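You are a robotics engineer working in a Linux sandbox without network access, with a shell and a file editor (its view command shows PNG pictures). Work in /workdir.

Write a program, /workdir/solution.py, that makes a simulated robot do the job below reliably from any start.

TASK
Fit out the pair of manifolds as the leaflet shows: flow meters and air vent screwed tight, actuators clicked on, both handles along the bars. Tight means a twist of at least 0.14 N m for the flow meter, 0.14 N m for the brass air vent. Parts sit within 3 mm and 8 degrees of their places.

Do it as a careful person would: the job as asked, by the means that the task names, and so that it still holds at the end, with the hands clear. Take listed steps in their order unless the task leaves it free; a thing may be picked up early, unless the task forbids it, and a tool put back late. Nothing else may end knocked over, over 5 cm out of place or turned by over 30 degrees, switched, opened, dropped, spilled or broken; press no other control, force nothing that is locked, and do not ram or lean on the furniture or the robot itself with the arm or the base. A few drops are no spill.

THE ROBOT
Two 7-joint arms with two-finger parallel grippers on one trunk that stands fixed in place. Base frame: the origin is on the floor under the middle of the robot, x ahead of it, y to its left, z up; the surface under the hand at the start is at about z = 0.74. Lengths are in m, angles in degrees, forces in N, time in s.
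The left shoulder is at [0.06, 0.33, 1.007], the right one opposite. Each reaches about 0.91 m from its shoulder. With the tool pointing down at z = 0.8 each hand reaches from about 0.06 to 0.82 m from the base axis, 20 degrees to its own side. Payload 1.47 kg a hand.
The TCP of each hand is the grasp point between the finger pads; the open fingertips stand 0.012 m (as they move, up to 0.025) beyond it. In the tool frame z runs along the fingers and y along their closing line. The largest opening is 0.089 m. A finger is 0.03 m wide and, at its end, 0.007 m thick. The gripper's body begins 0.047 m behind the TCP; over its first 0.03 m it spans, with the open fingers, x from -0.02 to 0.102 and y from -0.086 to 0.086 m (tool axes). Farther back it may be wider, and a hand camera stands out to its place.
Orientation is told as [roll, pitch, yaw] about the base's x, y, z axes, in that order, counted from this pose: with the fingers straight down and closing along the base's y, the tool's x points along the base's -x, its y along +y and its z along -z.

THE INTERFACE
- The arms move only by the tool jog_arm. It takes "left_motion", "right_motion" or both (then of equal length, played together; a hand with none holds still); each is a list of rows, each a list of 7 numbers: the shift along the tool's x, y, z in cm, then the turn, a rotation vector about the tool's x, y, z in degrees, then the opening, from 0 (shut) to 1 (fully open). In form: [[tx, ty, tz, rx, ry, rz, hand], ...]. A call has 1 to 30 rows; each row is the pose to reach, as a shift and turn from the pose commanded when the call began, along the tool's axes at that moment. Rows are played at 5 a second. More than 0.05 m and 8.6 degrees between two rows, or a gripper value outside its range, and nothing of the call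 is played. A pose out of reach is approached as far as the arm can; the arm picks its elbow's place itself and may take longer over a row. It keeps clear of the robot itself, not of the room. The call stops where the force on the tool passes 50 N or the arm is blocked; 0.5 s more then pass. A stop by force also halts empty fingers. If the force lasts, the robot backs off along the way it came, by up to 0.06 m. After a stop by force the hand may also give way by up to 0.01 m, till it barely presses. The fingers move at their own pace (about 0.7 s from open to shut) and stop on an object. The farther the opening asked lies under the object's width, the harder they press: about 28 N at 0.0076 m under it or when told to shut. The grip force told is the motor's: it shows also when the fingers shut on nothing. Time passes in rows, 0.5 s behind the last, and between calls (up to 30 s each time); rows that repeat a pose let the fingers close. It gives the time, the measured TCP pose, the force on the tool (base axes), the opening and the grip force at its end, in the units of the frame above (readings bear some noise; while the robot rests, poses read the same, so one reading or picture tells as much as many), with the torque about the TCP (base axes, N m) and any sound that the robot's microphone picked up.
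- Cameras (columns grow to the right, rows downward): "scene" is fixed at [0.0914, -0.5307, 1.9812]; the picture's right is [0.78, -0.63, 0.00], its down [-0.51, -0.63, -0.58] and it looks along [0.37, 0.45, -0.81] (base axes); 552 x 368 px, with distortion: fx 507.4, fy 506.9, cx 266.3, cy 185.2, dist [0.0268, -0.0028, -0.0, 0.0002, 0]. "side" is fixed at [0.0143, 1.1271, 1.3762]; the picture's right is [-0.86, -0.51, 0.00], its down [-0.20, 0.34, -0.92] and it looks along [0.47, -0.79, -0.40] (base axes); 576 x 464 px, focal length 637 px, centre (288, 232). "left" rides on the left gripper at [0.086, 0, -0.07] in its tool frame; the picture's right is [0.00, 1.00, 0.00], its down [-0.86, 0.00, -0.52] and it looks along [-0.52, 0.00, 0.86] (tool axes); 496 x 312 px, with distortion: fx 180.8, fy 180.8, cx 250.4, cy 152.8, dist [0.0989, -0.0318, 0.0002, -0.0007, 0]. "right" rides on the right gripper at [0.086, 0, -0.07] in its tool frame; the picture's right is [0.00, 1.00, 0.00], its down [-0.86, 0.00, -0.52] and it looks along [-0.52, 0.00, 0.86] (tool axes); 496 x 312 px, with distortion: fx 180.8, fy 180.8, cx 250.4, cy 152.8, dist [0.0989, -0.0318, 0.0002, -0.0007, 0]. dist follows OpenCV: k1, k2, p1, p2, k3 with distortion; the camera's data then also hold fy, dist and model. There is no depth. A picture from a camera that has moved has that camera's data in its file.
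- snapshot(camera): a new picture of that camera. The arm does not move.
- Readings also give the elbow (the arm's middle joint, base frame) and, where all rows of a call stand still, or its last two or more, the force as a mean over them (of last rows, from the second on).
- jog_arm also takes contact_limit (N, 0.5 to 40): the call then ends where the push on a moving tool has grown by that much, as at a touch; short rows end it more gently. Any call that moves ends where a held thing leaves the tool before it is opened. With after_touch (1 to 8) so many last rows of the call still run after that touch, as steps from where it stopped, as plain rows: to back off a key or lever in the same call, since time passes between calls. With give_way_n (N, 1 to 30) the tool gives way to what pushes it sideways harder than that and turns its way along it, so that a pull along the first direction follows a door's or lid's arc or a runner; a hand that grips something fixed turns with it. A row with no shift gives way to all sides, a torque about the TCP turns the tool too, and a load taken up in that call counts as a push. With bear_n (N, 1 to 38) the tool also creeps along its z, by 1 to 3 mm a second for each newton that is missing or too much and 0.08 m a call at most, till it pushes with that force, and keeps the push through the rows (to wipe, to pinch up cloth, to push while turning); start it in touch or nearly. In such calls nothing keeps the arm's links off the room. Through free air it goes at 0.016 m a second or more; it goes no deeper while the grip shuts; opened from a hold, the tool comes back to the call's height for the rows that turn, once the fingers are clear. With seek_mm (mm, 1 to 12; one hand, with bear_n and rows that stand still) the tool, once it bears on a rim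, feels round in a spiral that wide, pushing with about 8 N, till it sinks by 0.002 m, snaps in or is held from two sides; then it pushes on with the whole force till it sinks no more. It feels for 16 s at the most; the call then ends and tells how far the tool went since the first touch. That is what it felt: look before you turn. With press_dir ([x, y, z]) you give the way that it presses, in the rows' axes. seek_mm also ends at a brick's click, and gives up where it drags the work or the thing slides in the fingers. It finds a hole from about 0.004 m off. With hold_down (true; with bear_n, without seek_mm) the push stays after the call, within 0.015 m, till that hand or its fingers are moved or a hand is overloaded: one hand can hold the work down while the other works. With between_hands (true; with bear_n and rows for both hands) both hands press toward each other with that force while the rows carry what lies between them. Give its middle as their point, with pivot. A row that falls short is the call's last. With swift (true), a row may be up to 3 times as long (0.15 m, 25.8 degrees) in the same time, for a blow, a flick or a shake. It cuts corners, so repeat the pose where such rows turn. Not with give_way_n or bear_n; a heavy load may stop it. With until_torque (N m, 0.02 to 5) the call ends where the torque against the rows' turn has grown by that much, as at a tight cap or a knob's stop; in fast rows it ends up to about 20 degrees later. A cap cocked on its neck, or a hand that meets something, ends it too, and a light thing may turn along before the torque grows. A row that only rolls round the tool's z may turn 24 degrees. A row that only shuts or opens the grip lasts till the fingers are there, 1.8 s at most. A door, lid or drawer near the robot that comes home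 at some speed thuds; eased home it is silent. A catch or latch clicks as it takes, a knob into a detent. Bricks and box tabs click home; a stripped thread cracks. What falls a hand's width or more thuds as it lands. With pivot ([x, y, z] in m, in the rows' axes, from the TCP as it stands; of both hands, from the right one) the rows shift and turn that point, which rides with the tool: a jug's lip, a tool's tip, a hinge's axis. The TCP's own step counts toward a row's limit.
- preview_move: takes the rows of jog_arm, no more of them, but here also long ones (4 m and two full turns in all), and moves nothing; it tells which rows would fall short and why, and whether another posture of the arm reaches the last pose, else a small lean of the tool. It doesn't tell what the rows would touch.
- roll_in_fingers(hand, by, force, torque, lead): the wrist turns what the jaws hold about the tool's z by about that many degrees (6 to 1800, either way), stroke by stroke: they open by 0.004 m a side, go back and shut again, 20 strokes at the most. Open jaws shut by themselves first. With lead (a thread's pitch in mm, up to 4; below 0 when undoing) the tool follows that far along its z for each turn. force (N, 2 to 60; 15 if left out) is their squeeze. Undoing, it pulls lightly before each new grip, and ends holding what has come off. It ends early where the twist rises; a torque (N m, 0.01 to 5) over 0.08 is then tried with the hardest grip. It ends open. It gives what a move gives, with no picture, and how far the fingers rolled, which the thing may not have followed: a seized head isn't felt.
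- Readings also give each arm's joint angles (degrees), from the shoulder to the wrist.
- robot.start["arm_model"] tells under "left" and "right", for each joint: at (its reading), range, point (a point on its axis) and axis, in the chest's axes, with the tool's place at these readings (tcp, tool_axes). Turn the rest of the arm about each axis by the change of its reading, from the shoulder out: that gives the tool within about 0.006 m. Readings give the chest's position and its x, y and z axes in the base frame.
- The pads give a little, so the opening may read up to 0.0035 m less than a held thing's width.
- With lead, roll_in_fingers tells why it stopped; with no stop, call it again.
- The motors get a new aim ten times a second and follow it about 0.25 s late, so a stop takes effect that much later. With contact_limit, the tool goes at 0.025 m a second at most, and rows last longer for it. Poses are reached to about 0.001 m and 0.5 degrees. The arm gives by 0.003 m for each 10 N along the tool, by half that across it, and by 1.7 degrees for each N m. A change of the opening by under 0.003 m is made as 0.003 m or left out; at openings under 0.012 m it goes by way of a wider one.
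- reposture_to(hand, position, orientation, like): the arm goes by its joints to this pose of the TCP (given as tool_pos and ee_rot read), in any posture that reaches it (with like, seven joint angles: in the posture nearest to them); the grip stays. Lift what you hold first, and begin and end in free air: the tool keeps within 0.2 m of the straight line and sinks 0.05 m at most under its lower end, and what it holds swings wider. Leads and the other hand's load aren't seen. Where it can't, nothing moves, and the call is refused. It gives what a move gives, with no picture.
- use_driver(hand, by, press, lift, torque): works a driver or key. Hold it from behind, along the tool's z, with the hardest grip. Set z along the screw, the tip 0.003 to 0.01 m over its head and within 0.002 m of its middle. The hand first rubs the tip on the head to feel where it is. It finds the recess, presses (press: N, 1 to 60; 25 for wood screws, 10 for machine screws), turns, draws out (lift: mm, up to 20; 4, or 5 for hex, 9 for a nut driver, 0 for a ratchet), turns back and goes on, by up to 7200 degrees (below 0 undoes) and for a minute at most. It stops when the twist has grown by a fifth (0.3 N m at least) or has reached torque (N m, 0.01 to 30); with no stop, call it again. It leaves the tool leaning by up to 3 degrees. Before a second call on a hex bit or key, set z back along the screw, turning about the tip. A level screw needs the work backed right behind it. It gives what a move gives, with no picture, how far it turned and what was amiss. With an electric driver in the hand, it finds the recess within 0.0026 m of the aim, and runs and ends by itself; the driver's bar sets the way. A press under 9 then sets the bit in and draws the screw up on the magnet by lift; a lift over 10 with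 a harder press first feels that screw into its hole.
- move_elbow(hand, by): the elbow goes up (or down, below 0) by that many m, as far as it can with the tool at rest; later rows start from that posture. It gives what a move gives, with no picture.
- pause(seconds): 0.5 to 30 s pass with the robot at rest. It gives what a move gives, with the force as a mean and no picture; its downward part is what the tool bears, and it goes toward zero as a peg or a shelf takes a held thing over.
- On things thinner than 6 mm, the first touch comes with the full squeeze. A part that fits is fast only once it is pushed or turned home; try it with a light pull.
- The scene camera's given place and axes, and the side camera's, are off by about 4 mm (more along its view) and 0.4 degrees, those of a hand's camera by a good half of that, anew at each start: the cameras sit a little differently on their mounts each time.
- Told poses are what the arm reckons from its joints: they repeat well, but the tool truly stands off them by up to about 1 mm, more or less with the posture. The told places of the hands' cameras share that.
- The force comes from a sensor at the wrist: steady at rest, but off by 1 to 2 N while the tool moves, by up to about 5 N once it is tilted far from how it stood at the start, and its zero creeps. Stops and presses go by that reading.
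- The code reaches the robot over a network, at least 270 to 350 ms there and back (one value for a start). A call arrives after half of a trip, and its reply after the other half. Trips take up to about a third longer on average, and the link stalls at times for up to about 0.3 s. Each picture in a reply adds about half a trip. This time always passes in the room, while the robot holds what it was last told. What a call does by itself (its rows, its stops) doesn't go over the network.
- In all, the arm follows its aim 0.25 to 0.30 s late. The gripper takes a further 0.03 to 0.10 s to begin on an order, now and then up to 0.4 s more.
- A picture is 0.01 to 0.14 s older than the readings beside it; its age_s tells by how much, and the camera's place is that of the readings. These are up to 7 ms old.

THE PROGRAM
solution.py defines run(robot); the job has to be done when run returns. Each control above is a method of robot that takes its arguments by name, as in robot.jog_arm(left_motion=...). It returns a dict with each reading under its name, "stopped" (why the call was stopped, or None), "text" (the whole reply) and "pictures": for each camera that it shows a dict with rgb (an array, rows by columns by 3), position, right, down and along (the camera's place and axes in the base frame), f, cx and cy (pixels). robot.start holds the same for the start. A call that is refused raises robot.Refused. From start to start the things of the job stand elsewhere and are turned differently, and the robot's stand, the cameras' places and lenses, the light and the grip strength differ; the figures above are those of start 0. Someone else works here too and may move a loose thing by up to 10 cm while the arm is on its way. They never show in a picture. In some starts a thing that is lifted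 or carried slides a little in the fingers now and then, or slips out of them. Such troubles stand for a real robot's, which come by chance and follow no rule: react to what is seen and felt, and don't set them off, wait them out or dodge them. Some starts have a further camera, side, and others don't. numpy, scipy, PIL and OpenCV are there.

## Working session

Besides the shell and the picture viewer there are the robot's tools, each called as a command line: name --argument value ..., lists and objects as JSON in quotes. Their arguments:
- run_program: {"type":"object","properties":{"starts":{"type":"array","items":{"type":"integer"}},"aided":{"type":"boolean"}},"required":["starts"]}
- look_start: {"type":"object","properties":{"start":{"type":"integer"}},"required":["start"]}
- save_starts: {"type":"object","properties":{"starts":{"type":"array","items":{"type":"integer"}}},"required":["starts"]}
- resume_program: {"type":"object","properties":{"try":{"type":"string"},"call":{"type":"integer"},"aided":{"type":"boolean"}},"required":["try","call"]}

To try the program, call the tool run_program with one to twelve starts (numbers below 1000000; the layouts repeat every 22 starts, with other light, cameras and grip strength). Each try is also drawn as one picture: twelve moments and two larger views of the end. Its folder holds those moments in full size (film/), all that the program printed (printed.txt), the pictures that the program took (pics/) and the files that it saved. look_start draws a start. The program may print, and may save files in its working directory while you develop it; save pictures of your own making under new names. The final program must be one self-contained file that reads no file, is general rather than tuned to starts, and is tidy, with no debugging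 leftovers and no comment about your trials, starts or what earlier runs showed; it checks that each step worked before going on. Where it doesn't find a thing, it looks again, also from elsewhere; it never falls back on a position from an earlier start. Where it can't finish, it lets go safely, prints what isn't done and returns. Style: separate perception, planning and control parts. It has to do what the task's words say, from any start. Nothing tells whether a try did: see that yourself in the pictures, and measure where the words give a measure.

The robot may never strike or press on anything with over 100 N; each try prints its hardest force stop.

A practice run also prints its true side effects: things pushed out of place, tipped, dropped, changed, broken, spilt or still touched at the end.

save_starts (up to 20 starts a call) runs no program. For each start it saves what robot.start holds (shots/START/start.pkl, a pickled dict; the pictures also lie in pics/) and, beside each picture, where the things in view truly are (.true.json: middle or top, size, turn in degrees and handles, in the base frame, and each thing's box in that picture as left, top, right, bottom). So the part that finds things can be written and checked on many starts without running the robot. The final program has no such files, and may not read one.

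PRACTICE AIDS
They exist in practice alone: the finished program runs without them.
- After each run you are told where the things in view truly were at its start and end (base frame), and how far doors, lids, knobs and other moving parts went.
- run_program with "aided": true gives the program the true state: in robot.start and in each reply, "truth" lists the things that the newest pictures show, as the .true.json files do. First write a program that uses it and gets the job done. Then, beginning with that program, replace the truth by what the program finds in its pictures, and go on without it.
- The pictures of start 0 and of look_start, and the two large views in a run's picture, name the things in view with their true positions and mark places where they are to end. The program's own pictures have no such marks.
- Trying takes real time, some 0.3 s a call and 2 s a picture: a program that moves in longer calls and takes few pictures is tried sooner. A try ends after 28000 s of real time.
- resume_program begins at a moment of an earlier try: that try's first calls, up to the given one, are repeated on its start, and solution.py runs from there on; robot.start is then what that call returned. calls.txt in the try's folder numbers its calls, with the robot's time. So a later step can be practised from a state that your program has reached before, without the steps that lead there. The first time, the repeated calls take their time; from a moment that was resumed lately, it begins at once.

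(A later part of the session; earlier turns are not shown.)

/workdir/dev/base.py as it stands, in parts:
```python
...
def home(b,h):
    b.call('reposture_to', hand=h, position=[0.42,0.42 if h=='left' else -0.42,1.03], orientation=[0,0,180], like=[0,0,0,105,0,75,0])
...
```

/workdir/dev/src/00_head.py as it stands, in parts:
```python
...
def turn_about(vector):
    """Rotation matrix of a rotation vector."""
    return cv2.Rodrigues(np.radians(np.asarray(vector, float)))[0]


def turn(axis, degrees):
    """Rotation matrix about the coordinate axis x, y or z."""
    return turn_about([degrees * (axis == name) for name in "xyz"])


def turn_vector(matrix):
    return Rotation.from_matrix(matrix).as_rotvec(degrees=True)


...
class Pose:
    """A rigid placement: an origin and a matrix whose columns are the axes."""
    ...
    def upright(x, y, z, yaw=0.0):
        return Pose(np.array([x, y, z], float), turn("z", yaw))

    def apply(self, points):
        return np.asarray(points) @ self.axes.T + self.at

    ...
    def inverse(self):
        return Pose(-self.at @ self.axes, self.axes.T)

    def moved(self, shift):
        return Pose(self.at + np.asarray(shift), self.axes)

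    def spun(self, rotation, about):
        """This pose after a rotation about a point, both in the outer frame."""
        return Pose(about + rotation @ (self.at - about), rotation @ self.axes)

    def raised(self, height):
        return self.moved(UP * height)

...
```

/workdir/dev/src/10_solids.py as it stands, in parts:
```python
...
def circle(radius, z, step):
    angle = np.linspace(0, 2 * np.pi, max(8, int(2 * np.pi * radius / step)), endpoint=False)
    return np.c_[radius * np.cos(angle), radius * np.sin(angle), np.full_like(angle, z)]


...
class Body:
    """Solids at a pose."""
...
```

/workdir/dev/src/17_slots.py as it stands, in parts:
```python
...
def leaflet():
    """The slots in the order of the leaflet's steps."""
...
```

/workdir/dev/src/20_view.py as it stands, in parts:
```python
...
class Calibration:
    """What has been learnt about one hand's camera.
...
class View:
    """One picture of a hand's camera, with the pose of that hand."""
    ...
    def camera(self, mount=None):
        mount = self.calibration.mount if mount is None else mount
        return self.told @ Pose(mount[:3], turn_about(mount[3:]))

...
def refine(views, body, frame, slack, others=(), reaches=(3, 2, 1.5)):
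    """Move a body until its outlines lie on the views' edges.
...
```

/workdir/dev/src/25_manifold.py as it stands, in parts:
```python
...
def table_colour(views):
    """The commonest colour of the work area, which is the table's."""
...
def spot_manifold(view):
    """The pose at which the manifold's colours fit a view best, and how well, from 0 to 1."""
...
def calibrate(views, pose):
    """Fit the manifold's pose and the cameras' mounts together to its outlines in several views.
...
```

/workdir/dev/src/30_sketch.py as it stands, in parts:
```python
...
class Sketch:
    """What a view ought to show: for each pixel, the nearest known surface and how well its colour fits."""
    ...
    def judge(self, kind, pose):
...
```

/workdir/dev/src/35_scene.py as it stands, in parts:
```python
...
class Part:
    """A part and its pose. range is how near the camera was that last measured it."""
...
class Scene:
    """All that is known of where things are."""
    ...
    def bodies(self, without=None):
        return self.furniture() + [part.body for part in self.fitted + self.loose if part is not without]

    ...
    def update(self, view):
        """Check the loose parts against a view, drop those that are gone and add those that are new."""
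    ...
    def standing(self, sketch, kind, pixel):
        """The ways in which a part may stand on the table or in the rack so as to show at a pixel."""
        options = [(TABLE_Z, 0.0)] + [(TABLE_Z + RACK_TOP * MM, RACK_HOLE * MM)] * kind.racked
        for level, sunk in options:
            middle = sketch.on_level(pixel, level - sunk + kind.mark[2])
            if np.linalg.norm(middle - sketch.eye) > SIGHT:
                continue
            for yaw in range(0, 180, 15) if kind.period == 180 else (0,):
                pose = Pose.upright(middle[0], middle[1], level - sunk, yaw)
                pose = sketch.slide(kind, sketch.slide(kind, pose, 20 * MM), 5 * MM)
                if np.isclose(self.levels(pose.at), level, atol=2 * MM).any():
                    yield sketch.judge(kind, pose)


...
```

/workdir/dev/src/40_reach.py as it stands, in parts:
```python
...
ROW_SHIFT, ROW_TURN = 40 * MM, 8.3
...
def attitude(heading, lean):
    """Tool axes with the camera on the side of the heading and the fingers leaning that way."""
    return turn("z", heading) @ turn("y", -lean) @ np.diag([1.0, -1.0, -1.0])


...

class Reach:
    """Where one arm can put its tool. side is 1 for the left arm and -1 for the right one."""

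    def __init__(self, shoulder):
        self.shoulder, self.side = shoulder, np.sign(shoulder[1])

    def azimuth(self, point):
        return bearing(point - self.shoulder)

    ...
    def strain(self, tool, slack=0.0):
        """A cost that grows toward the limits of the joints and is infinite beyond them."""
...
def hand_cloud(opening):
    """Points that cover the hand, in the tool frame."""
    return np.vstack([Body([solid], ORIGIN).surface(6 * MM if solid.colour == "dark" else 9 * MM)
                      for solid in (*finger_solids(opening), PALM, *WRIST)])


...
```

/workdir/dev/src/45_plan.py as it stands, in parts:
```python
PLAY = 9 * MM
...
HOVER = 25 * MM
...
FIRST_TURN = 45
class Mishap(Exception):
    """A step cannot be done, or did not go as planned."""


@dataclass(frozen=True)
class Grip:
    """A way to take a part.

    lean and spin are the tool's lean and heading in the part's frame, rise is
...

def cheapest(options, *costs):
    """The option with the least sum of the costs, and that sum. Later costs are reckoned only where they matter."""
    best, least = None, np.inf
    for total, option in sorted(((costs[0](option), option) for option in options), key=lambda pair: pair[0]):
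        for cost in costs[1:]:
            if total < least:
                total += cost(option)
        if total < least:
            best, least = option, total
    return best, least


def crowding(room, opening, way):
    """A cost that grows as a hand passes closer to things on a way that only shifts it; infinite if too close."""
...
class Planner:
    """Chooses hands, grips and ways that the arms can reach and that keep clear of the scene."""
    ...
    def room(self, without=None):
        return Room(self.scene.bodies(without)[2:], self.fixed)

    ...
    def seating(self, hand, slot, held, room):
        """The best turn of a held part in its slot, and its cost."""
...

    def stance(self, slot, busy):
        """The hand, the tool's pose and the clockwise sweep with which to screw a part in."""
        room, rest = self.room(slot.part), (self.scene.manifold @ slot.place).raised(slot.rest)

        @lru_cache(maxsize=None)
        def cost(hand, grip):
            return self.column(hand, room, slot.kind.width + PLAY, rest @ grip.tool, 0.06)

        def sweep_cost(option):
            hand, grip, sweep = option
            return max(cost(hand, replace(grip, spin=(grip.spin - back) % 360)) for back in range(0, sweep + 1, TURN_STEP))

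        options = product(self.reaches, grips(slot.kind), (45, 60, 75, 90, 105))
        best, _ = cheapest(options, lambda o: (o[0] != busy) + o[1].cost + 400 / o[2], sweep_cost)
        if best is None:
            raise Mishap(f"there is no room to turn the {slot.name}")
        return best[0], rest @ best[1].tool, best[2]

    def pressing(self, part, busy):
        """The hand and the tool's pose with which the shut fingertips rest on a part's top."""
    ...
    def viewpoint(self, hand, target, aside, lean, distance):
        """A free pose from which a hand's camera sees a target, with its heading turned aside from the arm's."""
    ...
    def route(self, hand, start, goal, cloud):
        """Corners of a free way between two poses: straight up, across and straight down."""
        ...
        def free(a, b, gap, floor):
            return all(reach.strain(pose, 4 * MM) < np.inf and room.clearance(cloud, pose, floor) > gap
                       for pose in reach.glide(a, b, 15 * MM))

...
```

```bash
cd /workdir; cut -c1-190 runs/011_start0/printed.txt | sed -n '22,120p'
```

```text
pull     n27 [ 705.1 -124.1  878.9] F [0.2, 0.0, -0.2] T [0.0, 0.02, 0.01] o 0.042 stops so far: 1, the hardest at 52 N
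pull     n28 [ 704.9 -124.1  880.1] F [0.4, 0.0, -0.6] T [0.0, 0.05, 0.02] o 0.042 stops so far: 1, the hardest at 52 N
   truth {'name': 'red thermometer', 'centre': [0.706, -0.124, 0.853], 'yaw': -91.0, 'tilt': 0, 'foot_top_z': [0.839, 0.867]}
at       n36 [ 739.4 -312.4  805.4] F [0.5, 0.2, 0.2] T [-0.02, 0.06, 0.01] o 0.0476 stops so far: 1, the hardest at 52 N
grip     n37 [ 739.4 -312.2  805.4] F [0.5, 0.9, 0.1] T [-0.02, 0.05, 0.01] o 0.0316 stops so far: 1, the hardest at 52 N
lift     n39 [ 738.6 -312.2  969.4] F [0.3, -0.1, -1.1] T [0.01, 0.03, 0.02] o 0.0316 stops so far: 1, the hardest at 52 N
over     n43 [ 705.4 -185.4  905.5] F [0.6, 0.1, -1.1] T [-0.02, 0.07, 0.03] o 0.0316 stops so far: 1, the hardest at 52 N
touch    n44 [ 705.  -185.   902.3] F [0.7, 0.2, 0.2] T [-0.05, 0.05, 0.03] o 0.0316 stops so far: 1, the hardest at 52 N stopped in row 4 (right hand): the force on the tool changed by as m
step     n45 [ 705.  -185.   902.3] F [0.1, 0.0, 1.9] T [-0.05, 0.09, 0.02] o 0.0316 stops so far: 1, the hardest at 52 N
step     n46 [ 705.  -185.   902.3] F [0.0, 0.0, 3.9] T [-0.05, 0.11, 0.02] o 0.0316 stops so far: 1, the hardest at 52 N
step     n47 [ 705.  -185.   902.3] F [-0.6, -0.1, 5.1] T [-0.08, 0.15, 0.02] o 0.0316 stops so far: 1, the hardest at 52 N
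pull     n48 [ 705.1 -185.   902.3] F [0.5, 0.1, 2.7] T [-0.05, 0.1, 0.02] o 0.0316 stops so far: 1, the hardest at 52 N
pull     n49 [ 704.8 -185.1  902.3] F [0.4, 0.2, -0.8] T [-0.03, 0.04, 0.02] o 0.0316 stops so far: 1, the hardest at 52 N
pull     n50 [ 705.1 -184.9  905.3] F [0.5, 0.0, -0.9] T [0.0, 0.06, 0.02] o 0.0316 stops so far: 1, the hardest at 52 N
pull     n51 [ 705.2 -185.3  907.2] F [0.3, 0.0, -1.0] T [0.0, 0.03, 0.02] o 0.0316 stops so far: 1, the hardest at 52 N
touch    n52 [ 705.4 -184.9  902.4] F [0.5, 0.2, 0.4] T [-0.03, 0.07, 0.02] o 0.0316 stops so far: 1, the hardest at 52 N stopped in row 5 (right hand): the force on the tool changed by as m
spin     n53 [ 705.5 -185.1  902.4] F [0.3, -0.2, 2.2] T [-0.08, 0.02, 0.02] o 0.0316 stops so far: 1, the hardest at 52 N
pull     n54 [ 705.1 -185.   902.4] F [0.1, 0.1, -0.7] T [-0.04, 0.02, 0.02] o 0.0316 stops so far: 1, the hardest at 52 N
pull     n55 [ 705.2 -185.3  905.9] F [0.3, 0.2, -1.3] T [-0.04, 0.03, 0.03] o 0.0316 stops so far: 1, the hardest at 52 N
pull     n56 [ 705.2 -185.1  907.2] F [0.3, 0.3, -0.9] T [-0.05, 0.04, 0.03] o 0.0316 stops so far: 1, the hardest at 52 N
pull     n57 [ 705.1 -185.3  909. ] F [0.5, 0.3, -0.9] T [-0.04, 0.06, 0.02] o 0.0316 stops so far: 1, the hardest at 52 N
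back     n58 [ 705.2 -184.6  902. ] F [0.0, -0.3, 0.4] T [-0.06, -0.02, 0.03] o 0.0316 stops so far: 1, the hardest at 52 N
roll     n59 [ 705.4 -184.2  899.3] F [0.2, 0.4, 0.2] T [-0.06, 0.03, 0.02] o 0.0 stops so far: 1, the hardest at 52 N fingers rolled: 110.0 strokes: 2 stopped: the grip shut on nothing
stopped: the grip shut on nothing 641.6
grip     n60 [ 705.4 -184.2  899.3] F [0.3, 0.3, 0.1] T [-0.06, 0.05, 0.02] o 0.0 stops so far: 1, the hardest at 52 N
inch     n61 [ 705.4 -184.1  899.3] F [0.5, 0.4, 0.1] T [-0.05, 0.07, 0.02] o 0.0 stops so far: 1, the hardest at 52 N
inch     n62 [ 705.4 -184.1  899.3] F [0.5, 0.3, 0.3] T [-0.04, 0.08, 0.02] o 0.0 stops so far: 1, the hardest at 52 N
inch     n63 [ 705.4 -184.1  899.2] F [0.3, 0.5, -0.2] T [-0.08, 0.04, 0.01] o 0.0 stops so far: 1, the hardest at 52 N
inch     n64 [ 705.4 -184.1  899.2] F [0.1, 0.4, 0.0] T [-0.05, 0.01, 0.02] o 0.0 stops so far: 1, the hardest at 52 N
inch     n65 [ 705.4 -184.2  899.2] F [0.2, 0.3, 0.3] T [-0.03, 0.02, 0.02] o 0.0 stops so far: 1, the hardest at 52 N
inch     n66 [ 705.4 -184.3  899.2] F [0.4, 0.5, 0.2] T [-0.06, 0.06, 0.02] o 0.0 stops so far: 1, the hardest at 52 N
inch     n67 [ 705.4 -184.2  899.2] F [0.2, 0.4, -0.1] T [-0.05, 0.03, 0.01] o 0.0 stops so far: 1, the hardest at 52 N
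inch     n68 [ 705.4 -184.   899.2] F [0.2, 0.5, 0.2] T [-0.07, 0.02, 0.01] o 0.0 stops so far: 1, the hardest at 52 N
at       n76 [470.5 194.5 785.6] F [0.0, -0.2, 0.3] T [0.05, -0.01, 0.0] o 0.0576 stops so far: 1, the hardest at 52 N
grip     n77 [470.6 194.6 785.9] F [0.0, -0.2, 0.2] T [0.04, 0.0, 0.0] o 0.0411 stops so far: 1, the hardest at 52 N
lift     n79 [471.5 195.5 970.5] F [-0.1, -0.1, -0.5] T [0.02, -0.02, -0.01] o 0.0411 stops so far: 1, the hardest at 52 N
over     n82 [604.4 115.5 885.1] F [0.1, 0.0, -0.3] T [0.01, 0.01, -0.01] o 0.0411 stops so far: 1, the hardest at 52 N
   truth {'name': 'valve actuator', 'centre': [0.605, 0.115, 0.865], 'yaw': -103.0, 'tilt': 0, 'foot_top_z': [0.839, 0.891]}
touch    n84 [604.1 115.4 870.2] F [0.1, -0.2, 0.8] T [-0.01, 0.02, -0.01] o 0.0411 stops so far: 1, the hardest at 52 N stopped in row 9 (left hand): the force on the tool changed by as muc
   truth {'name': 'valve actuator', 'centre': [0.605, 0.115, 0.85], 'yaw': -103.0, 'tilt': 1, 'foot_top_z': [0.824, 0.877]}
step     n86 [604.2 115.4 870.2] F [-0.1, 0.1, 2.4] T [0.01, 0.05, -0.01] o 0.0411 stops so far: 1, the hardest at 52 N
step     n87 [604.5 115.3 870.1] F [-0.8, 0.4, 5.7] T [0.01, 0.1, -0.02] o 0.0411 stops so far: 1, the hardest at 52 N
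step     n88 [605.1 114.8 870.4] F [-1.8, 0.9, 7.5] T [0.02, 0.16, -0.01] o 0.0411 stops so far: 1, the hardest at 52 N
step     n89 [605.  114.9 870.3] F [-1.9, 0.7, 9.8] T [0.02, 0.18, -0.01] o 0.0411 stops so far: 1, the hardest at 52 N
step     n90 [605.  114.9 870.3] F [-2.7, 1.1, 11.3] T [0.01, 0.19, -0.01] o 0.0411 stops so far: 1, the hardest at 52 N
step     n91 [605.1 114.8 870.3] F [-4.3, 1.6, 14.4] T [0.05, 0.23, -0.01] o 0.0411 stops so far: 1, the hardest at 52 N
step     n92 [605.2 114.8 870.2] F [-5.4, 2.3, 16.2] T [0.03, 0.25, -0.01] o 0.0411 stops so far: 1, the hardest at 52 N
step     n93 [605.2 114.8 870.2] F [-7.1, 3.0, 19.3] T [0.07, 0.27, 0.0] o 0.0411 stops so far: 1, the hardest at 52 N
step     n94 [605.3 114.7 870.1] F [-7.6, 3.4, 20.6] T [0.07, 0.3, 0.01] o 0.0411 stops so far: 1, the hardest at 52 N
step     n95 [605.5 114.6 869.9] F [-8.3, 3.5, 22.0] T [0.14, 0.28, 0.01] o 0.0411 stops so far: 1, the hardest at 52 N
step     n96 [605.8 114.9 869.7] F [-10.0, 4.3, 25.0] T [0.16, 0.28, 0.02] o 0.0411 stops so far: 1, the hardest at 52 N
step     n97 [604.5 115.2 868.7] F [-11.8, 4.8, 26.1] T [0.1, 0.22, 0.02] o 0.0411 heard: snap stops so far: 1, the hardest at 52 N
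step     n98 [604.6 115.2 868.6] F [-14.7, 6.6, 29.5] T [0.11, 0.34, 0.02] o 0.0411 stops so far: 1, the hardest at 52 N
step     n99 [604.6 115.1 868.5] F [-15.4, 7.0, 31.2] T [0.14, 0.38, 0.02] o 0.0411 stops so far: 1, the hardest at 52 N
step     n100 [604.7 115.1 868.3] F [-13.8, 5.8, 31.6] T [0.17, 0.35, 0.0] o 0.0411 stops so far: 1, the hardest at 52 N
step     n101 [605.5 115.  866.9] F [-13.4, 5.8, 32.3] T [0.2, 0.34, -0.05] o 0.0411 stops so far: 1, the hardest at 52 N
step     n102 [606.2 114.7 865.1] F [-12.6, 5.7, 32.4] T [0.19, 0.38, -0.08] o 0.0417 stops so far: 1, the hardest at 52 N
step     n103 [606.4 114.7 864.6] F [-11.4, 5.8, 33.0] T [0.2, 0.34, -0.06] o 0.0417 stops so far: 1, the hardest at 52 N
   truth {'name': 'valve actuator', 'centre': [0.605, 0.115, 0.849], 'yaw': -102.0, 'tilt': 0, 'foot_top_z': [0.823, 0.875]}
pull     n106 [606.4 114.5 864.5] F [-9.9, 5.0, 29.4] T [0.2, 0.28, -0.06] o 0.0417 stops so far: 1, the hardest at 52 N
pull     n107 [606.4 114.6 864.5] F [-8.2, 4.3, 26.2] T [0.17, 0.24, -0.05] o 0.0417 stops so far: 1, the hardest at 52 N
pull     n108 [606.4 114.6 864.5] F [-6.6, 3.6, 23.1] T [0.15, 0.19, -0.04] o 0.0417 stops so far: 1, the hardest at 52 N
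pull     n109 [606.4 114.6 864.5] F [-4.9, 2.8, 20.0] T [0.14, 0.14, -0.03] o 0.0417 stops so far: 1, the hardest at 52 N
pull     n110 [606.4 114.6 864.5] F [-3.2, 2.2, 16.9] T [0.1, 0.08, -0.02] o 0.0417 stops so far: 1, the hardest at 52 N
pull     n111 [606.4 114.6 864.5] F [-1.5, 1.3, 13.5] T [0.1, 0.04, -0.01] o 0.0417 stops so far: 1, the hardest at 52 N
pull     n112 [606.4 114.6 864.5] F [0.2, 0.4, 10.2] T [0.12, 0.0, -0.01] o 0.0417 stops so far: 1, the hardest at 52 N
pull     n113 [606.4 114.6 864.5] F [1.9, -0.1, 7.2] T [0.07, -0.05, -0.01] o 0.0417 stops so far: 1, the hardest at 52 N
pull     n114 [606.4 114.6 864.5] F [3.4, -1.0, 4.1] T [0.07, -0.13, -0.01] o 0.0417 stops so far: 1, the hardest at 52 N
pull     n115 [606.4 114.6 864.5] F [5.1, -1.9, 0.8] T [0.08, -0.17, -0.01] o 0.0417 stops so far: 1, the hardest at 52 N
pull     n116 [606.4 114.6 864.5] F [6.8, -2.5, -2.3] T [0.05, -0.2, -0.01] o 0.0417 stops so far: 1, the hardest at 52 N
pull     n117 [606.4 114.6 864.5] F [8.5, -3.3, -5.5] T [0.03, -0.26, -0.01] o 0.0417 stops so far: 1, the hardest at 52 N
pull     n118 [606.4 114.6 864.5] F [10.2, -4.0, -8.8] T [0.01, -0.3, 0.01] o 0.0417 stops so far: 1, the hardest at 52 N
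   truth {'name': 'valve actuator', 'centre': [0.605, 0.115, 0.849], 'yaw': -102.0, 'tilt': 0, 'foot_top_z': [0.823, 0.875]}
touch    n126 [704.6 114.7 894.8] F [0.0, -0.2, 0.6] T [0.05, 0.01, 0.0] o 0.0275 stops so far: 1, the hardest at 52 N stopped in row 3 (left hand): the force on the tool changed by as much 
step     n127 [705.  114.5 894.7] F [-1.0, 0.0, 4.1] T [0.09, 0.02, 0.0] o 0.0275 stops so far: 1, the hardest at 52 N
step     n128 [706.1 114.2 894.8] F [-1.4, 0.3, 7.3] T [0.08, 0.02, 0.0] o 0.0275 stops so far: 1, the hardest at 52 N
step     n129 [706.1 114.3 894.7] F [-2.8, 0.4, 11.0] T [0.1, 0.04, 0.01] o 0.0275 stops so far: 1, the hardest at 52 N
step     n130 [706.  114.1 894.6] F [-3.2, 1.4, 14.3] T [0.15, 0.05, -0.01] o 0.0281 stops so far: 1, the hardest at 52 N
step     n131 [706.5 115.1 895.1] F [-4.8, 2.4, 18.0] T [0.18, 0.18, 0.01] o 0.0248 stops so far: 1, the hardest at 52 N
step     n132 [706.5 115.1 895. ] F [-7.2, 2.9, 21.9] T [0.21, 0.23, 0.02] o 0.0248 stops so far: 1, the hardest at 52 N
step     n133 [706.4 115.1 895. ] F [-9.0, 3.4, 25.7] T [0.26, 0.28, 0.02] o 0.0248 stops so far: 1, the hardest at 52 N
step     n134 [706.4 115.1 895. ] F [-11.0, 4.3, 29.5] T [0.25, 0.33, 0.02] o 0.0248 stops so far: 1, the hardest at 52 N
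step     n135 [706.4 115.1 894.9] F [-12.9, 4.9, 33.1] T [0.29, 0.4, 0.01] o 0.0248 stops so far: 1, the hardest at 52 N
step     n136 [706.4 115.1 894.9] F [-15.0, 5.6, 36.9] T [0.33, 0.44, 0.01] o 0.0248 stops so far: 1, the hardest at 52 N
step     n137 [706.4 115.1 894.9] F [-15.9, 6.9, 40.3] T [0.36, 0.51, -0.01] o 0.0248 stops so far: 1, the hardest at 52 N
step     n138 [706.4 115.1 894.8] F [-18.8, 7.1, 44.2] T [0.39, 0.59, 0.01] o 0.0248 stops so far: 1, the hardest at 52 N
step     n139 [706.5 115.1 895.2] F [-3.1, 0.5, 3.3] T [0.08, 0.09, -0.01] o 0.0248 stops so far: 2, the hardest at 52 N stopped in row 1 (left hand): the force on the tool passed its limit 
step     n140 [706.5 115.1 895.2] F [-5.1, 1.1, 6.8] T [0.1, 0.16, 0.0] o 0.0248 stops so far: 2, the hardest at 52 N
   truth {'name': 'red lock ring', 'centre': [0.706, 0.115, 0.863], 'yaw': -50.0, 'tilt': 0, 'foot_top_z': [0.855, 0.87]}
grip     n146 [705.2 115.8 883.7] F [0.2, -0.2, 0.1] T [0.03, 0.02, 0.0] o 0.0332 stops so far: 2, the hardest at 52 N
pull     n147 [704.9 116.  884.3] F [0.1, -0.1, 0.1] T [0.02, 0.02, 0.0] o 0.0332 stops so far: 2, the hardest at 52 N
pull     n148 [705.  116.  885.3] F [0.1, -0.1, 0.1] T [0.02, 0.01, 0.0] o 0.0332 stops so far: 2, the hardest at 52 N
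pull     n149 [705.3 116.  886.4] F [0.1, -0.1, -0.1] T [0.01, 0.01, 0.0] o 0.0332 stops so far: 2, the hardest at 52 N
pull     n150 [705.1 115.9 887.2] F [0.1, 0.2, -0.1] T [-0.03, 0.01, -0.01] o 0.0332 stops so far: 2, the hardest at 52 N
pull     n151 [705.3 115.7 888.4] F [0.0, 0.1, 0.0] T [-0.02, 0.0, -0.01] o 0.0332 stops so far: 2, the hardest at 52 N
   truth {'name': 'red lock ring', 'centre': [0.705, 0.116, 0.867], 'yaw': -48.0, 'tilt': 0, 'foot_top_z': [0.86, 0.875]}
```

```bash
cd /workdir; cat > dev/src/50_arm.py <<'E'


# ======================================================================
# Control
# ======================================================================

HOME_JOINTS = [0, 0, 0, 105, 0, 75, 0]
TOUCH, BUMP, HARDEST_PUSH = 3.0, 7.0, 45.0
PUSH_GIVE, SIDE_GIVE = 0.55 * MM, 0.25 * MM
FINE = 0.3 * MM
RUN_DOWN, SNUG = 0.13, 0.21
MOST_TURN = 2200


class Link:
    """The robot's controls and its newest readings."""

    def __init__(self, robot):
        self.robot, self.readings = robot, dict(robot.start)

    def call(self, control, **arguments):
        try:
            reply = getattr(self.robot, control)(**arguments)
        except self.robot.Refused as refusal:
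            raise Mishap(f"{control} was refused: {refusal}") from refusal
        self.readings.update(reply)
        return reply


class Arm:
    """One arm with its gripper and its camera.

    aim and width are the pose and the opening last asked of it. load is the
    part that it holds, with its pose in the tool frame.
    """

    def __init__(self, link, hand):
        self.link, self.hand = link, hand
        self.reach = Reach(np.add(link.readings["arm_model"][hand]["point"][0], link.readings["chest position"]))
        self.home = Pose(np.array([0.42, 0.42 * self.reach.side, 1.03]), attitude(0, 0))
        self.calibration = Calibration()
        self.aim, self.width, self.load = self.tool, OPEN, None

    def reading(self, name):
        return np.array(self.link.readings[f"{self.hand}_{name}"], float)

    @property
    def tool(self):
        axes = Rotation.from_euler("xyz", self.reading("ee_rot"), degrees=True).as_matrix() @ TOOL_DOWN
        return Pose(self.reading("tool_pos"), axes)

    @property
    def force(self):
        return self.reading("ft_force")

    def twist(self, axis):
        """The torque against a clockwise turn about the vertical through a point."""
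        return (self.reading("wrist_torque") + np.cross(self.tool.at - axis, self.force))[2]

    def holds(self, kind):
        return abs(self.reading("opening") - kind.width) < 2.5 * MM

    def look(self):
        picture = self.link.call("snapshot", camera=self.hand)["pictures"][self.hand]
        return View(picture, float(self.reading("opening")), self.calibration)

    def go_home(self):
        self.link.call("reposture_to", hand=self.hand, position=self.home.at.tolist(), orientation=[0, 0, 180],
                       like=HOME_JOINTS)
        self.aim = self.tool

    def play(self, poses, widths=None, **options):
        """Go through poses and openings in one call. Returns why it stopped early, if it did."""
        widths = widths or [self.width] * len(poses)
        steps = [self.aim.inverse() @ pose for pose in poses]
        rows = [np.r_[step.at * 100, turn_vector(step.axes), min(width / OPEN, 1)].tolist()
                for step, width in zip(steps, widths)]
        stopped = self.link.call("jog_arm", **{f"{self.hand}_motion": rows}, **options)["stopped"]
        self.aim, self.width = self.tool if stopped else poses[-1], widths[-1]
        if self.load and self.reading("opening") < 0.4 * self.load.kind.width:
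            raise Dropped(self.load.kind)
        return stopped

    def glide(self, goal, step, **options):
        """Go straight from where the tool is to a pose. Returns why it stopped early, if it did."""
        self.aim = self.tool
        poses = self.reach.glide(self.aim, goal, step)
        for first in range(0, len(poses), 20):
            if stopped := self.play(poses[first:first + 20], **options):
                return stopped
        return None

    def move(self, goal, tolerance=3 * MM, step=ROW_SHIFT):
        """Go to a pose through free air, and correct what is left of the error."""
        for _ in range(6):
            if stopped := self.glide(goal, step):
                raise Mishap(f"the {self.hand} arm {stopped}")
            error = goal.inverse() @ self.tool
            miss = max(np.linalg.norm(error.at), np.linalg.norm(turn_vector(error.axes)) * 0.5 * MM)
            if miss < tolerance:
                return
        if miss > tolerance + 2 * MM:
            raise Mishap(f"the {self.hand} arm does not reach its goal")

    def feel(self, goal, limit=TOUCH, step=2 * MM):
        """Go slowly toward a pose. True if a touch ended the move."""
        return bool(self.glide(goal, step, contact_limit=limit))

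    def approach(self, goal):
        """Go slowly to a pose among things, none of which may be in the way."""
        if self.feel(goal, BUMP, 6 * MM):
            raise Mishap(f"the {self.hand} hand met something on its way")
        self.move(goal, 2 * FINE)

    def set_fingers(self, width):
        if self.play([self.aim], [width]):
            self.play([self.aim], [width])

    def release(self):
        kind, self.load = self.load.kind, None
        self.set_fingers(kind.width + PLAY)

    def yield_to(self, push, down=0.0):
        """Give way to the sideways share of a push, and go down a little."""
        return self.play([self.aim.moved([*(push[:2] * SIDE_GIVE), -down])])

    def press(self):
        """Push down ever harder until something snaps, and come back. True if it did."""
        start, idle, snapped = self.aim, self.force, False
        for _ in range(20):
            push = self.force - idle
            margin = HARDEST_PUSH - np.linalg.norm(self.force)
            if snapped or margin < 1 or self.yield_to(push, min(4 * MM, margin * PUSH_GIVE)):
                break
            snapped = "snap" in self.link.readings["text"]
        self.play(self.reach.glide(self.aim, start, 8 * MM))
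        return snapped

    def swing(self, start, axis, angle):
        """Poses, a row apart, on a circle about the vertical through a point: from the aim to an angle clockwise of start."""
        now = -turn_vector(self.aim.axes @ start.axes.T)[2]
        return arc(start, axis, now, angle)

    def stroke(self, start, axis, sweep, width):
        """Let go, swing back, take hold and turn clockwise. True if the twist rose on the way."""
        back, forth = [self.aim, *self.swing(start, axis, 0), start], [start, *arc(start, axis, 0, sweep)]
        return bool(self.play(back + forth, [width] * len(back) + [0] * len(forth), until_torque=RUN_DOWN))

    def snug(self, start, axis, sweep, width):
        """Take a fresh hold and turn by small steps. True once the twist shows that the thread is tight."""
        self.set_fingers(width)
        self.play([*self.swing(start, axis, 0), start])
        idle = self.twist(axis)
        self.play([start] * 2)
        idle, twists = (idle + self.twist(axis)) / 2, [0.0]
        self.set_fingers(0)
        for angle in np.arange(3, sweep + 1, 3):
            self.play(arc(start, axis, angle - 3, angle))
            twists.append(self.twist(axis) - idle)
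            if min(twists[-2:]) > SNUG or twists[-1] > SNUG + 0.1:
                return True
        return min(twists[-8:]) > SNUG - 0.04

    def screw(self, start, axis, sweep, kind):
        """Turn a part clockwise, stroke by stroke, until it is tight."""
        for _ in range(MOST_TURN // sweep):
            rose = self.stroke(start, axis, sweep, kind.width + PLAY)
            if not rose and not self.holds(kind):
                raise Mishap(f"the {kind.name} is not between the fingers")
            if rose and self.snug(start, axis, sweep, kind.width + PLAY):
                return
        raise Mishap(f"the {kind.name} does not come tight")
E
cat > dev/src/60_job.py <<'E'


# ======================================================================
# The job
# ======================================================================

ATTEMPTS = 6
FIRST_LOOKS = ((0.56, 0.10, 15), (0.52, -0.05, 30), (0.52, 0.22, 0))
TABLE_SPOTS = ((0.72, -0.32), (0.55, -0.30), (0.75, 0.30), (0.76, 0.50), (0.55, 0.50), (0.52, 0.25))
MORE_SPOTS = ((0.88, -0.36), (0.88, 0.38), (0.45, 0.0), (0.42, -0.45), (0.70, -0.50), (0.42, 0.62), (0.70, 0.65))
HOPS = [np.zeros(3), *circle(1.3 * MM, 0, 1.3 * MM)[[0, 4, 2, 6, 1, 5, 3, 7]], *circle(2.6 * MM, 0, 1.6 * MM)]


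class Job:
    """Works through the leaflet's steps, with one arm at a time."""

    def __init__(self, robot):
        link = Link(robot)
        self.arms = {hand: Arm(link, hand) for hand in ("right", "left")}
        self.slots = leaflet()
        self.scene = self.planner = self.busy = None

    # Getting about

    def use(self, hand):
        """An arm, once the other one is out of its way."""
        if self.busy != hand:
            self.park()
        self.busy = hand
        return self.arms[hand]

    def park(self):
        if self.busy:
            arm = self.arms[self.busy]
            self.travel(arm, arm.home)
            arm.go_home()
            self.busy = None

    def travel(self, arm, goal, width=None, tolerance=3 * MM):
        """Bring a hand over everything to a pose. The fingers narrow before the way and widen after it."""
        width = arm.width if width is None else width
        arm.width = min(arm.width, width)
        cloud = hand_cloud(arm.width)
        if arm.load:
            cloud = np.vstack([hand_cloud(arm.load.kind.width), arm.load.pose.apply(arm.load.kind.points)])
        for corner in self.planner.route(arm.hand, arm.tool, goal, cloud)[:-1]:
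            arm.move(corner)
        arm.move(goal, tolerance)
        if width > arm.width:
            arm.set_fingers(width)

    # Looking

    def find_manifold(self):
        """Find the manifold, and learn from it how each camera sits on its hand."""
        for arm in self.arms.values():
            arm.go_home()
        arm = self.use("right")
        for x, y, heading in FIRST_LOOKS:
            arm.move(Pose(np.array([x, -y, 1.04]), attitude(heading, 25)))
            views = [arm.look()]
            arm.calibration.table = table_colour(views)
            pose, score = spot_manifold(views[0])
            if score > 0.3:
                break
        else:
            raise Mishap("the manifold is not to be seen")
        self.scene = Scene(pose)
        self.planner = Planner(self.scene, {hand: arm.reach for hand, arm in self.arms.items()})
        for hand, arm in self.arms.items():
            side = arm.reach.side
            for aside, lean, distance in ((0, 25, 0.30), (-70, 0, 0.22), (0, 15, 0.21), (90, 0, 0.22))[hand == "right":]:
                target = self.scene.manifold.apply([0, side * 0.05, 0.09])
                self.travel(self.use(hand), self.planner.viewpoint(hand, target, side * aside, lean, distance))
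                views.append(arm.look())
                if arm.calibration.table is None:
                    arm.calibration.table = table_colour(views[-1:])
            self.scene.manifold, share = calibrate(views, self.scene.manifold)
            if share < 0.3:
                raise Mishap("the manifold's outlines do not fit")
            self.planner = Planner(self.scene, self.planner.reaches)
            self.survey(spot for spot in TABLE_SPOTS if spot[1] * side > 0)

    def survey(self, spots, aside=0, enough=lambda: False):
        """Look at spots of the table from above, one after the other, until enough has been found."""
        for x, y in spots:
            if enough():
                return
            arm = self.use("left" if y > 0 else "right")
            lean = np.interp(x, (0.7, 0.9), (28, 48))
            target = np.array([x, y, TABLE_Z])
            self.travel(arm, self.planner.viewpoint(arm.hand, target, aside, lean, 0.31), OPEN)
            self.scene.update(arm.look())

    def find(self, kind):
        """The loose parts of a kind. If none is known, look for them."""
        def known():
            return [part for part in self.scene.loose if part.kind is kind]

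        here = self.arms[self.busy or "right"].tool.at[:2]
        spots = sorted(TABLE_SPOTS + MORE_SPOTS, key=lambda spot: (spot[1] * here[1] < 0, np.linalg.norm(spot - here)))
        for aside in (0, 40, -40):
            self.survey(spots, aside, known)
        if not known():
            raise Mishap(f"no {kind.name} is to be seen")
        return known()

    # Taking a part

    def face(self, slot):
        """Bring a hand over a part for a slot, and make sure that the way to it is free."""
        for _ in range(ATTEMPTS):
            fetch = self.planner.fetch(slot, self.find(slot.kind))
            arm, planned = self.use(fetch.hand), fetch.part.pose
            self.travel(arm, fetch.way()[-1], slot.kind.width + PLAY)
            self.scene.update(arm.look())
            if fetch.part in self.scene.loose and self.planner.allows(fetch, planned):
                return arm, fetch
        raise Mishap(f"the {slot.kind.name} is not where it seems to be")

    def take(self, slot):
        """Pick up a part for a slot. Returns the arm that holds it."""
        arm, fetch = self.face(slot)
        part, kind = fetch.part, slot.kind
        grip, *way = fetch.way()
        arm.move(way[-1], 2 * FINE)
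        try:
            for pose in [grip, *way][-2::-1]:
                arm.approach(pose)
            part.pose = sight_standing(arm.look(), part, self.scene.bodies(part))
            arm.move(fetch.way()[0], 2 * FINE)
            arm.set_fingers(0)
            if not arm.holds(kind):
                raise Mishap(f"the fingers missed the {kind.name}")
        except Mishap:
            arm.set_fingers(kind.width + PLAY)
            self.withdraw(arm, way)
            raise
        self.scene.loose.remove(part)
        arm.load = Part(kind, clamped(kind, arm.tool.inverse() @ part.pose))
        self.withdraw(arm, fetch.way()[1:])
        return arm

    def withdraw(self, arm, way):
        """Leave a place among things by those poses of a way that lie above the hand."""
        for pose in way:
            if pose.at[2] > arm.tool.at[2]:
                arm.move(pose, step=12 * MM)

    # Putting it in its place

    def seat(self, arm, slot):
        """Put the part that an arm holds into its slot and let go of it."""
        load, base = arm.load, slot.base and slot.base.part
        angle, _ = self.planner.seating(arm.hand, slot, load.pose, self.planner.room(base))
        if angle is None:
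            raise Mishap(f"there is no room to fit the {slot.name}")
        turned = slot.place @ Pose.upright(0, 0, 0, angle)
        self.travel(arm, (self.scene.manifold @ turned).raised(slot.top + HOVER / 2) @ load.pose.inverse())
        view = arm.look()
        load.pose = sight_held(view, load, self.scene.bodies())
        carried = Body(load.kind.solids, view.tool @ load.pose)
        place = sight_slot(view, self.scene, slot, carried) @ turned
        self.insert(arm, slot, place)
        if slot.fastening == "thread":
            arm.play(arc(arm.aim.raised(-MM), place.at, 0, FIRST_TURN))
        slot.part = Part(slot.kind, (self.scene.manifold @ slot.place).raised(slot.rest))
        self.scene.fitted.append(slot.part)
        arm.release()
        arm.move(arm.tool.raised(slot.top - slot.rest + HOVER), step=12 * MM)
        self.inspect(arm, slot)

    def insert(self, arm, slot, place):
        """Lower a held part into its slot. Where it meets the rim, lift it and try a little to the side."""
        def tool(height, aside):
            return place.raised(height).moved(aside) @ arm.load.pose.inverse()

        def height():
            return (arm.tool @ arm.load.pose).at[2] - place.at[2]

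        clear = slot.top + 3 * MM
        for aside in HOPS:
            arm.move(tool(clear, aside), FINE)
            idle = arm.force
            arm.feel(tool(slot.rest - 3 * MM, aside))
            for _ in range(4):
                if slot.rest + 1.2 * MM < height() < slot.mouth - 2 * MM:
                    arm.yield_to(arm.force - idle)
                    arm.feel(arm.tool.raised(slot.rest - 3 * MM - height()), 2 * TOUCH)
            if height() < slot.rest + 2.2 * MM:
                return
            clear = height() + 2 * MM
            arm.move(arm.tool.raised(2 * MM))
        arm.move(tool(slot.top + HOVER, np.zeros(3)), step=12 * MM)
        raise Mishap(f"the {slot.name} does not go in")

    def inspect(self, arm, slot):
        """See that a part sits in its slot; if it does not, it counts as loose again."""
        rise = sight_fitted(arm.look(), slot.part, self.scene.bodies(slot.part))
        if rise is None:
            self.scene.fitted.remove(slot.part)
            slot.part = None
            raise Mishap(f"the {slot.name} is not in its place")

    def screw(self, slot):
        hand, tool, sweep = self.planner.stance(slot, self.busy)
        arm, width = self.use(hand), slot.kind.width + PLAY
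        self.travel(arm, tool.raised(0.045), width)
        axis = (sight_slot(arm.look(), self.scene, slot) @ slot.place).at
        tool = tool.moved(axis - (self.scene.manifold @ slot.place).at)
        arm.move(tool.raised(0.045), 2 * FINE)
        try:
            arm.approach(tool)
            arm.aim = tool
            arm.screw(tool, axis, sweep, slot.kind)
        finally:
            arm.set_fingers(width)
            arm.move(arm.tool.raised(tool.at[2] + 0.06 - arm.tool.at[2]), step=12 * MM)

    def click(self, slot):
        hand, tool = self.planner.pressing(slot.part, self.busy)
        arm = self.use(hand)
        self.travel(arm, tool.raised(HOVER), 0.0)
        arm.move(tool.raised(5 * MM), 2 * FINE)
        snapped = arm.feel(tool.raised(-5 * MM)) and arm.press()
        arm.move(tool.raised(HOVER))
        if not snapped:
            raise Mishap(f"the {slot.name} did not click")

    def fill(self, slot):
        """Fetch, seat and fasten one part, going on from where an earlier attempt ended."""
        if slot.part is None:
            holding = [arm for arm in self.arms.values() if arm.load]
            self.seat(holding[0] if holding else self.take(slot), slot)
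        if slot.fastening:
            {"thread": self.screw, "click": self.click}[slot.fastening](slot)
            slot.part.pose = self.scene.manifold @ slot.place
        slot.done = True

    def work(self):
        self.find_manifold()
        for slot in self.slots:
            for _ in range(ATTEMPTS):
                try:
                    self.fill(slot)
                    break
                except Mishap as mishap:
                    print(f"{slot.name}: {mishap}")
                    if isinstance(mishap, Dropped):
                        self.arms[self.busy].load = None
            if not slot.done and self.arms[self.busy].load:
                return


def run(robot):
    job = Job(robot)
    try:
        job.work()
        job.park()
    except Mishap as mishap:
        print(f"Stopped: {mishap}")
    undone = [slot.name for slot in job.slots if not slot.done]
    print("Not done: " + ", ".join(undone) if undone else "All parts are fitted.")
E
python - <<'E'
import re
def sub(f,a,b):
    s=open(f).read(); assert s.count(a)==1,(f,a,s.count(a)); open(f,'w').write(s.replace(a,b))
sub('dev/src/45_plan.py','''    """A step cannot be done, or did not go as planned."""
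''','''    """A step cannot be done, or did not go as planned."""


class Dropped(Mishap):
    def __init__(self, kind):
        super().__init__(f"the {kind.name} slipped out of the fingers")
''')
sub('dev/src/45_plan.py','''    def stance(self''','''    def allows(self, fetch, planned):
        """Whether a fetch still holds good now that its part, planned at some pose, has been measured anew."""
        change, way = planned.inverse() @ fetch.part.pose, fetch.way()
        return (np.linalg.norm(change.at) < 12 * MM and np.linalg.norm(turn_vector(change.axes)) < 12
                and self.reaches[fetch.hand].strain(way[0], 3 * MM) < np.inf
                and crowding(self.room(fetch.part), fetch.part.kind.width + PLAY, way) < np.inf)

    def stance(self''')
sub('dev/src/45_plan.py','''def cheapest(''','''def clamped(kind, held):
    """A part's pose in the tool frame once the jaws have squared it and brought it to their middle."""
    middle = held.apply([0, 0, np.mean(kind.band)])
    if kind.period == 180:
        square = np.cross(held.axes[:, 1], [0, np.sign(held.axes[1, 1]), 0])
    else:
        square = np.cross(held.axes[:, 2], [0, -held.axes[1, 2], 0])
    return held.spun(turn_about(np.degrees(square)), middle).moved([0, -middle[1], 0])


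def cheapest(''')
sub('dev/src/40_reach.py','''class Reach:''','''def arc(start, axis, first, last):
    """Poses, a row apart, between two angles clockwise of a pose about the vertical through a point."""
    count = max(1, int(np.ceil(abs(last - first) / ROW_TURN)))
    return [start.spun(turn("z", -angle), axis) for angle in np.linspace(first, last, count + 1)[1:]]


class Reach:''')
sub('dev/src/35_scene.py','''level - sunk, yaw)''','''level - sunk, self.manifold.yaw + yaw)''')
E
cat > dev/src/38_closeups.py <<'E'


def sight_standing(view, part, others):
    """The pose of a part that stands between the fingers."""
    slack = (2, 2, 0.1, 0.3, 0.3, 4 if part.kind.period == 180 else 0.01)
    pose, share = refine([view], part.body, Pose(part.middle), slack, others, (4, 3, 2, 1.5))
    return pose if share > 0.4 else part.pose


def sight_held(view, load, others):
    """A held part's pose in the tool frame."""
    pose = view.tool @ load.pose
    frame = Pose(pose.apply([0, 0, np.mean(load.kind.band)]), view.tool.axes)
    pose, share = refine([view], Body(load.kind.solids, pose), frame, (0.5, 0.5, 0.5, 0.01, 0.5, 0.01), others,
                         (4, 3, 2, 1.5))
    return view.tool.inverse() @ pose if share > 0.4 else load.pose


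def sight_slot(view, scene, slot, *carried):
    """The manifold's pose as the outlines round one slot show it."""
    near = [s for s in MANIFOLD if np.linalg.norm(s.pose.at[:2] - slot.place.at[:2]) < 75 * MM and s.edges]
    hiding = [Body([s for s in MANIFOLD if s not in near], scene.manifold), *scene.bodies()[1:], *carried]
    frame = scene.manifold @ slot.place
    pose, share = refine([view], Body(near, scene.manifold), frame, (1, 1, 0.1, 0.01, 0.01, 0.1), hiding)
    return pose if share > 0.3 else scene.manifold


def sight_fitted(view, part, others):
    """How far a part stands above the pose at which it is expected; None if it is not there."""
    match = Sketch(view, others).judge(part.kind, part.pose)
    if match.shown > 0.3 and match.agreement < 0.3:
        return None
    slack = (0.3, 0.3, 4, 0.01, 0.01, 0.01)
    pose, _ = refine([view], part.body, Pose(part.middle), slack, others, (6, 4, 3, 2, 1.5))
    return pose.at[2] - part.pose.at[2]
E
grep -n "arm_model" -r dev/*.py | head -3; python - <<'E'
import pickle,glob
f=glob.glob('/workdir/shots/*/start.pkl')[0]
s=pickle.load(open(f,'rb')); print(f,[k for k in s]); print(s['arm_model']['left'].keys(), s['arm_model']['left']['point'][0], s['chest position'])
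E
```

```text
/workdir/shots/3/start.pkl ['stopped', 'text', 'time', 'left_tool_pos', 'left_ee_rot', 'left_ft_force', 'left_wrist_torque', 'left_opening', 'left_grasp_force', 'left_joint angles', 'left_elbow', 'right_tool_pos', 'right_ee_rot', 'right_ft_force', 'right_wrist_torque', 'right_opening', 'right_grasp_force', 'right_joint angles', 'right_elbow', 'chest position', 'chest axes', 'pictures', 'arm_model']
dict_keys(['at', 'range', 'point', 'axis', 'slides', 'tcp', 'tool_axes']) [0.06, 0.33, 0.0] [0.0, 0.0, 1.0071]
```

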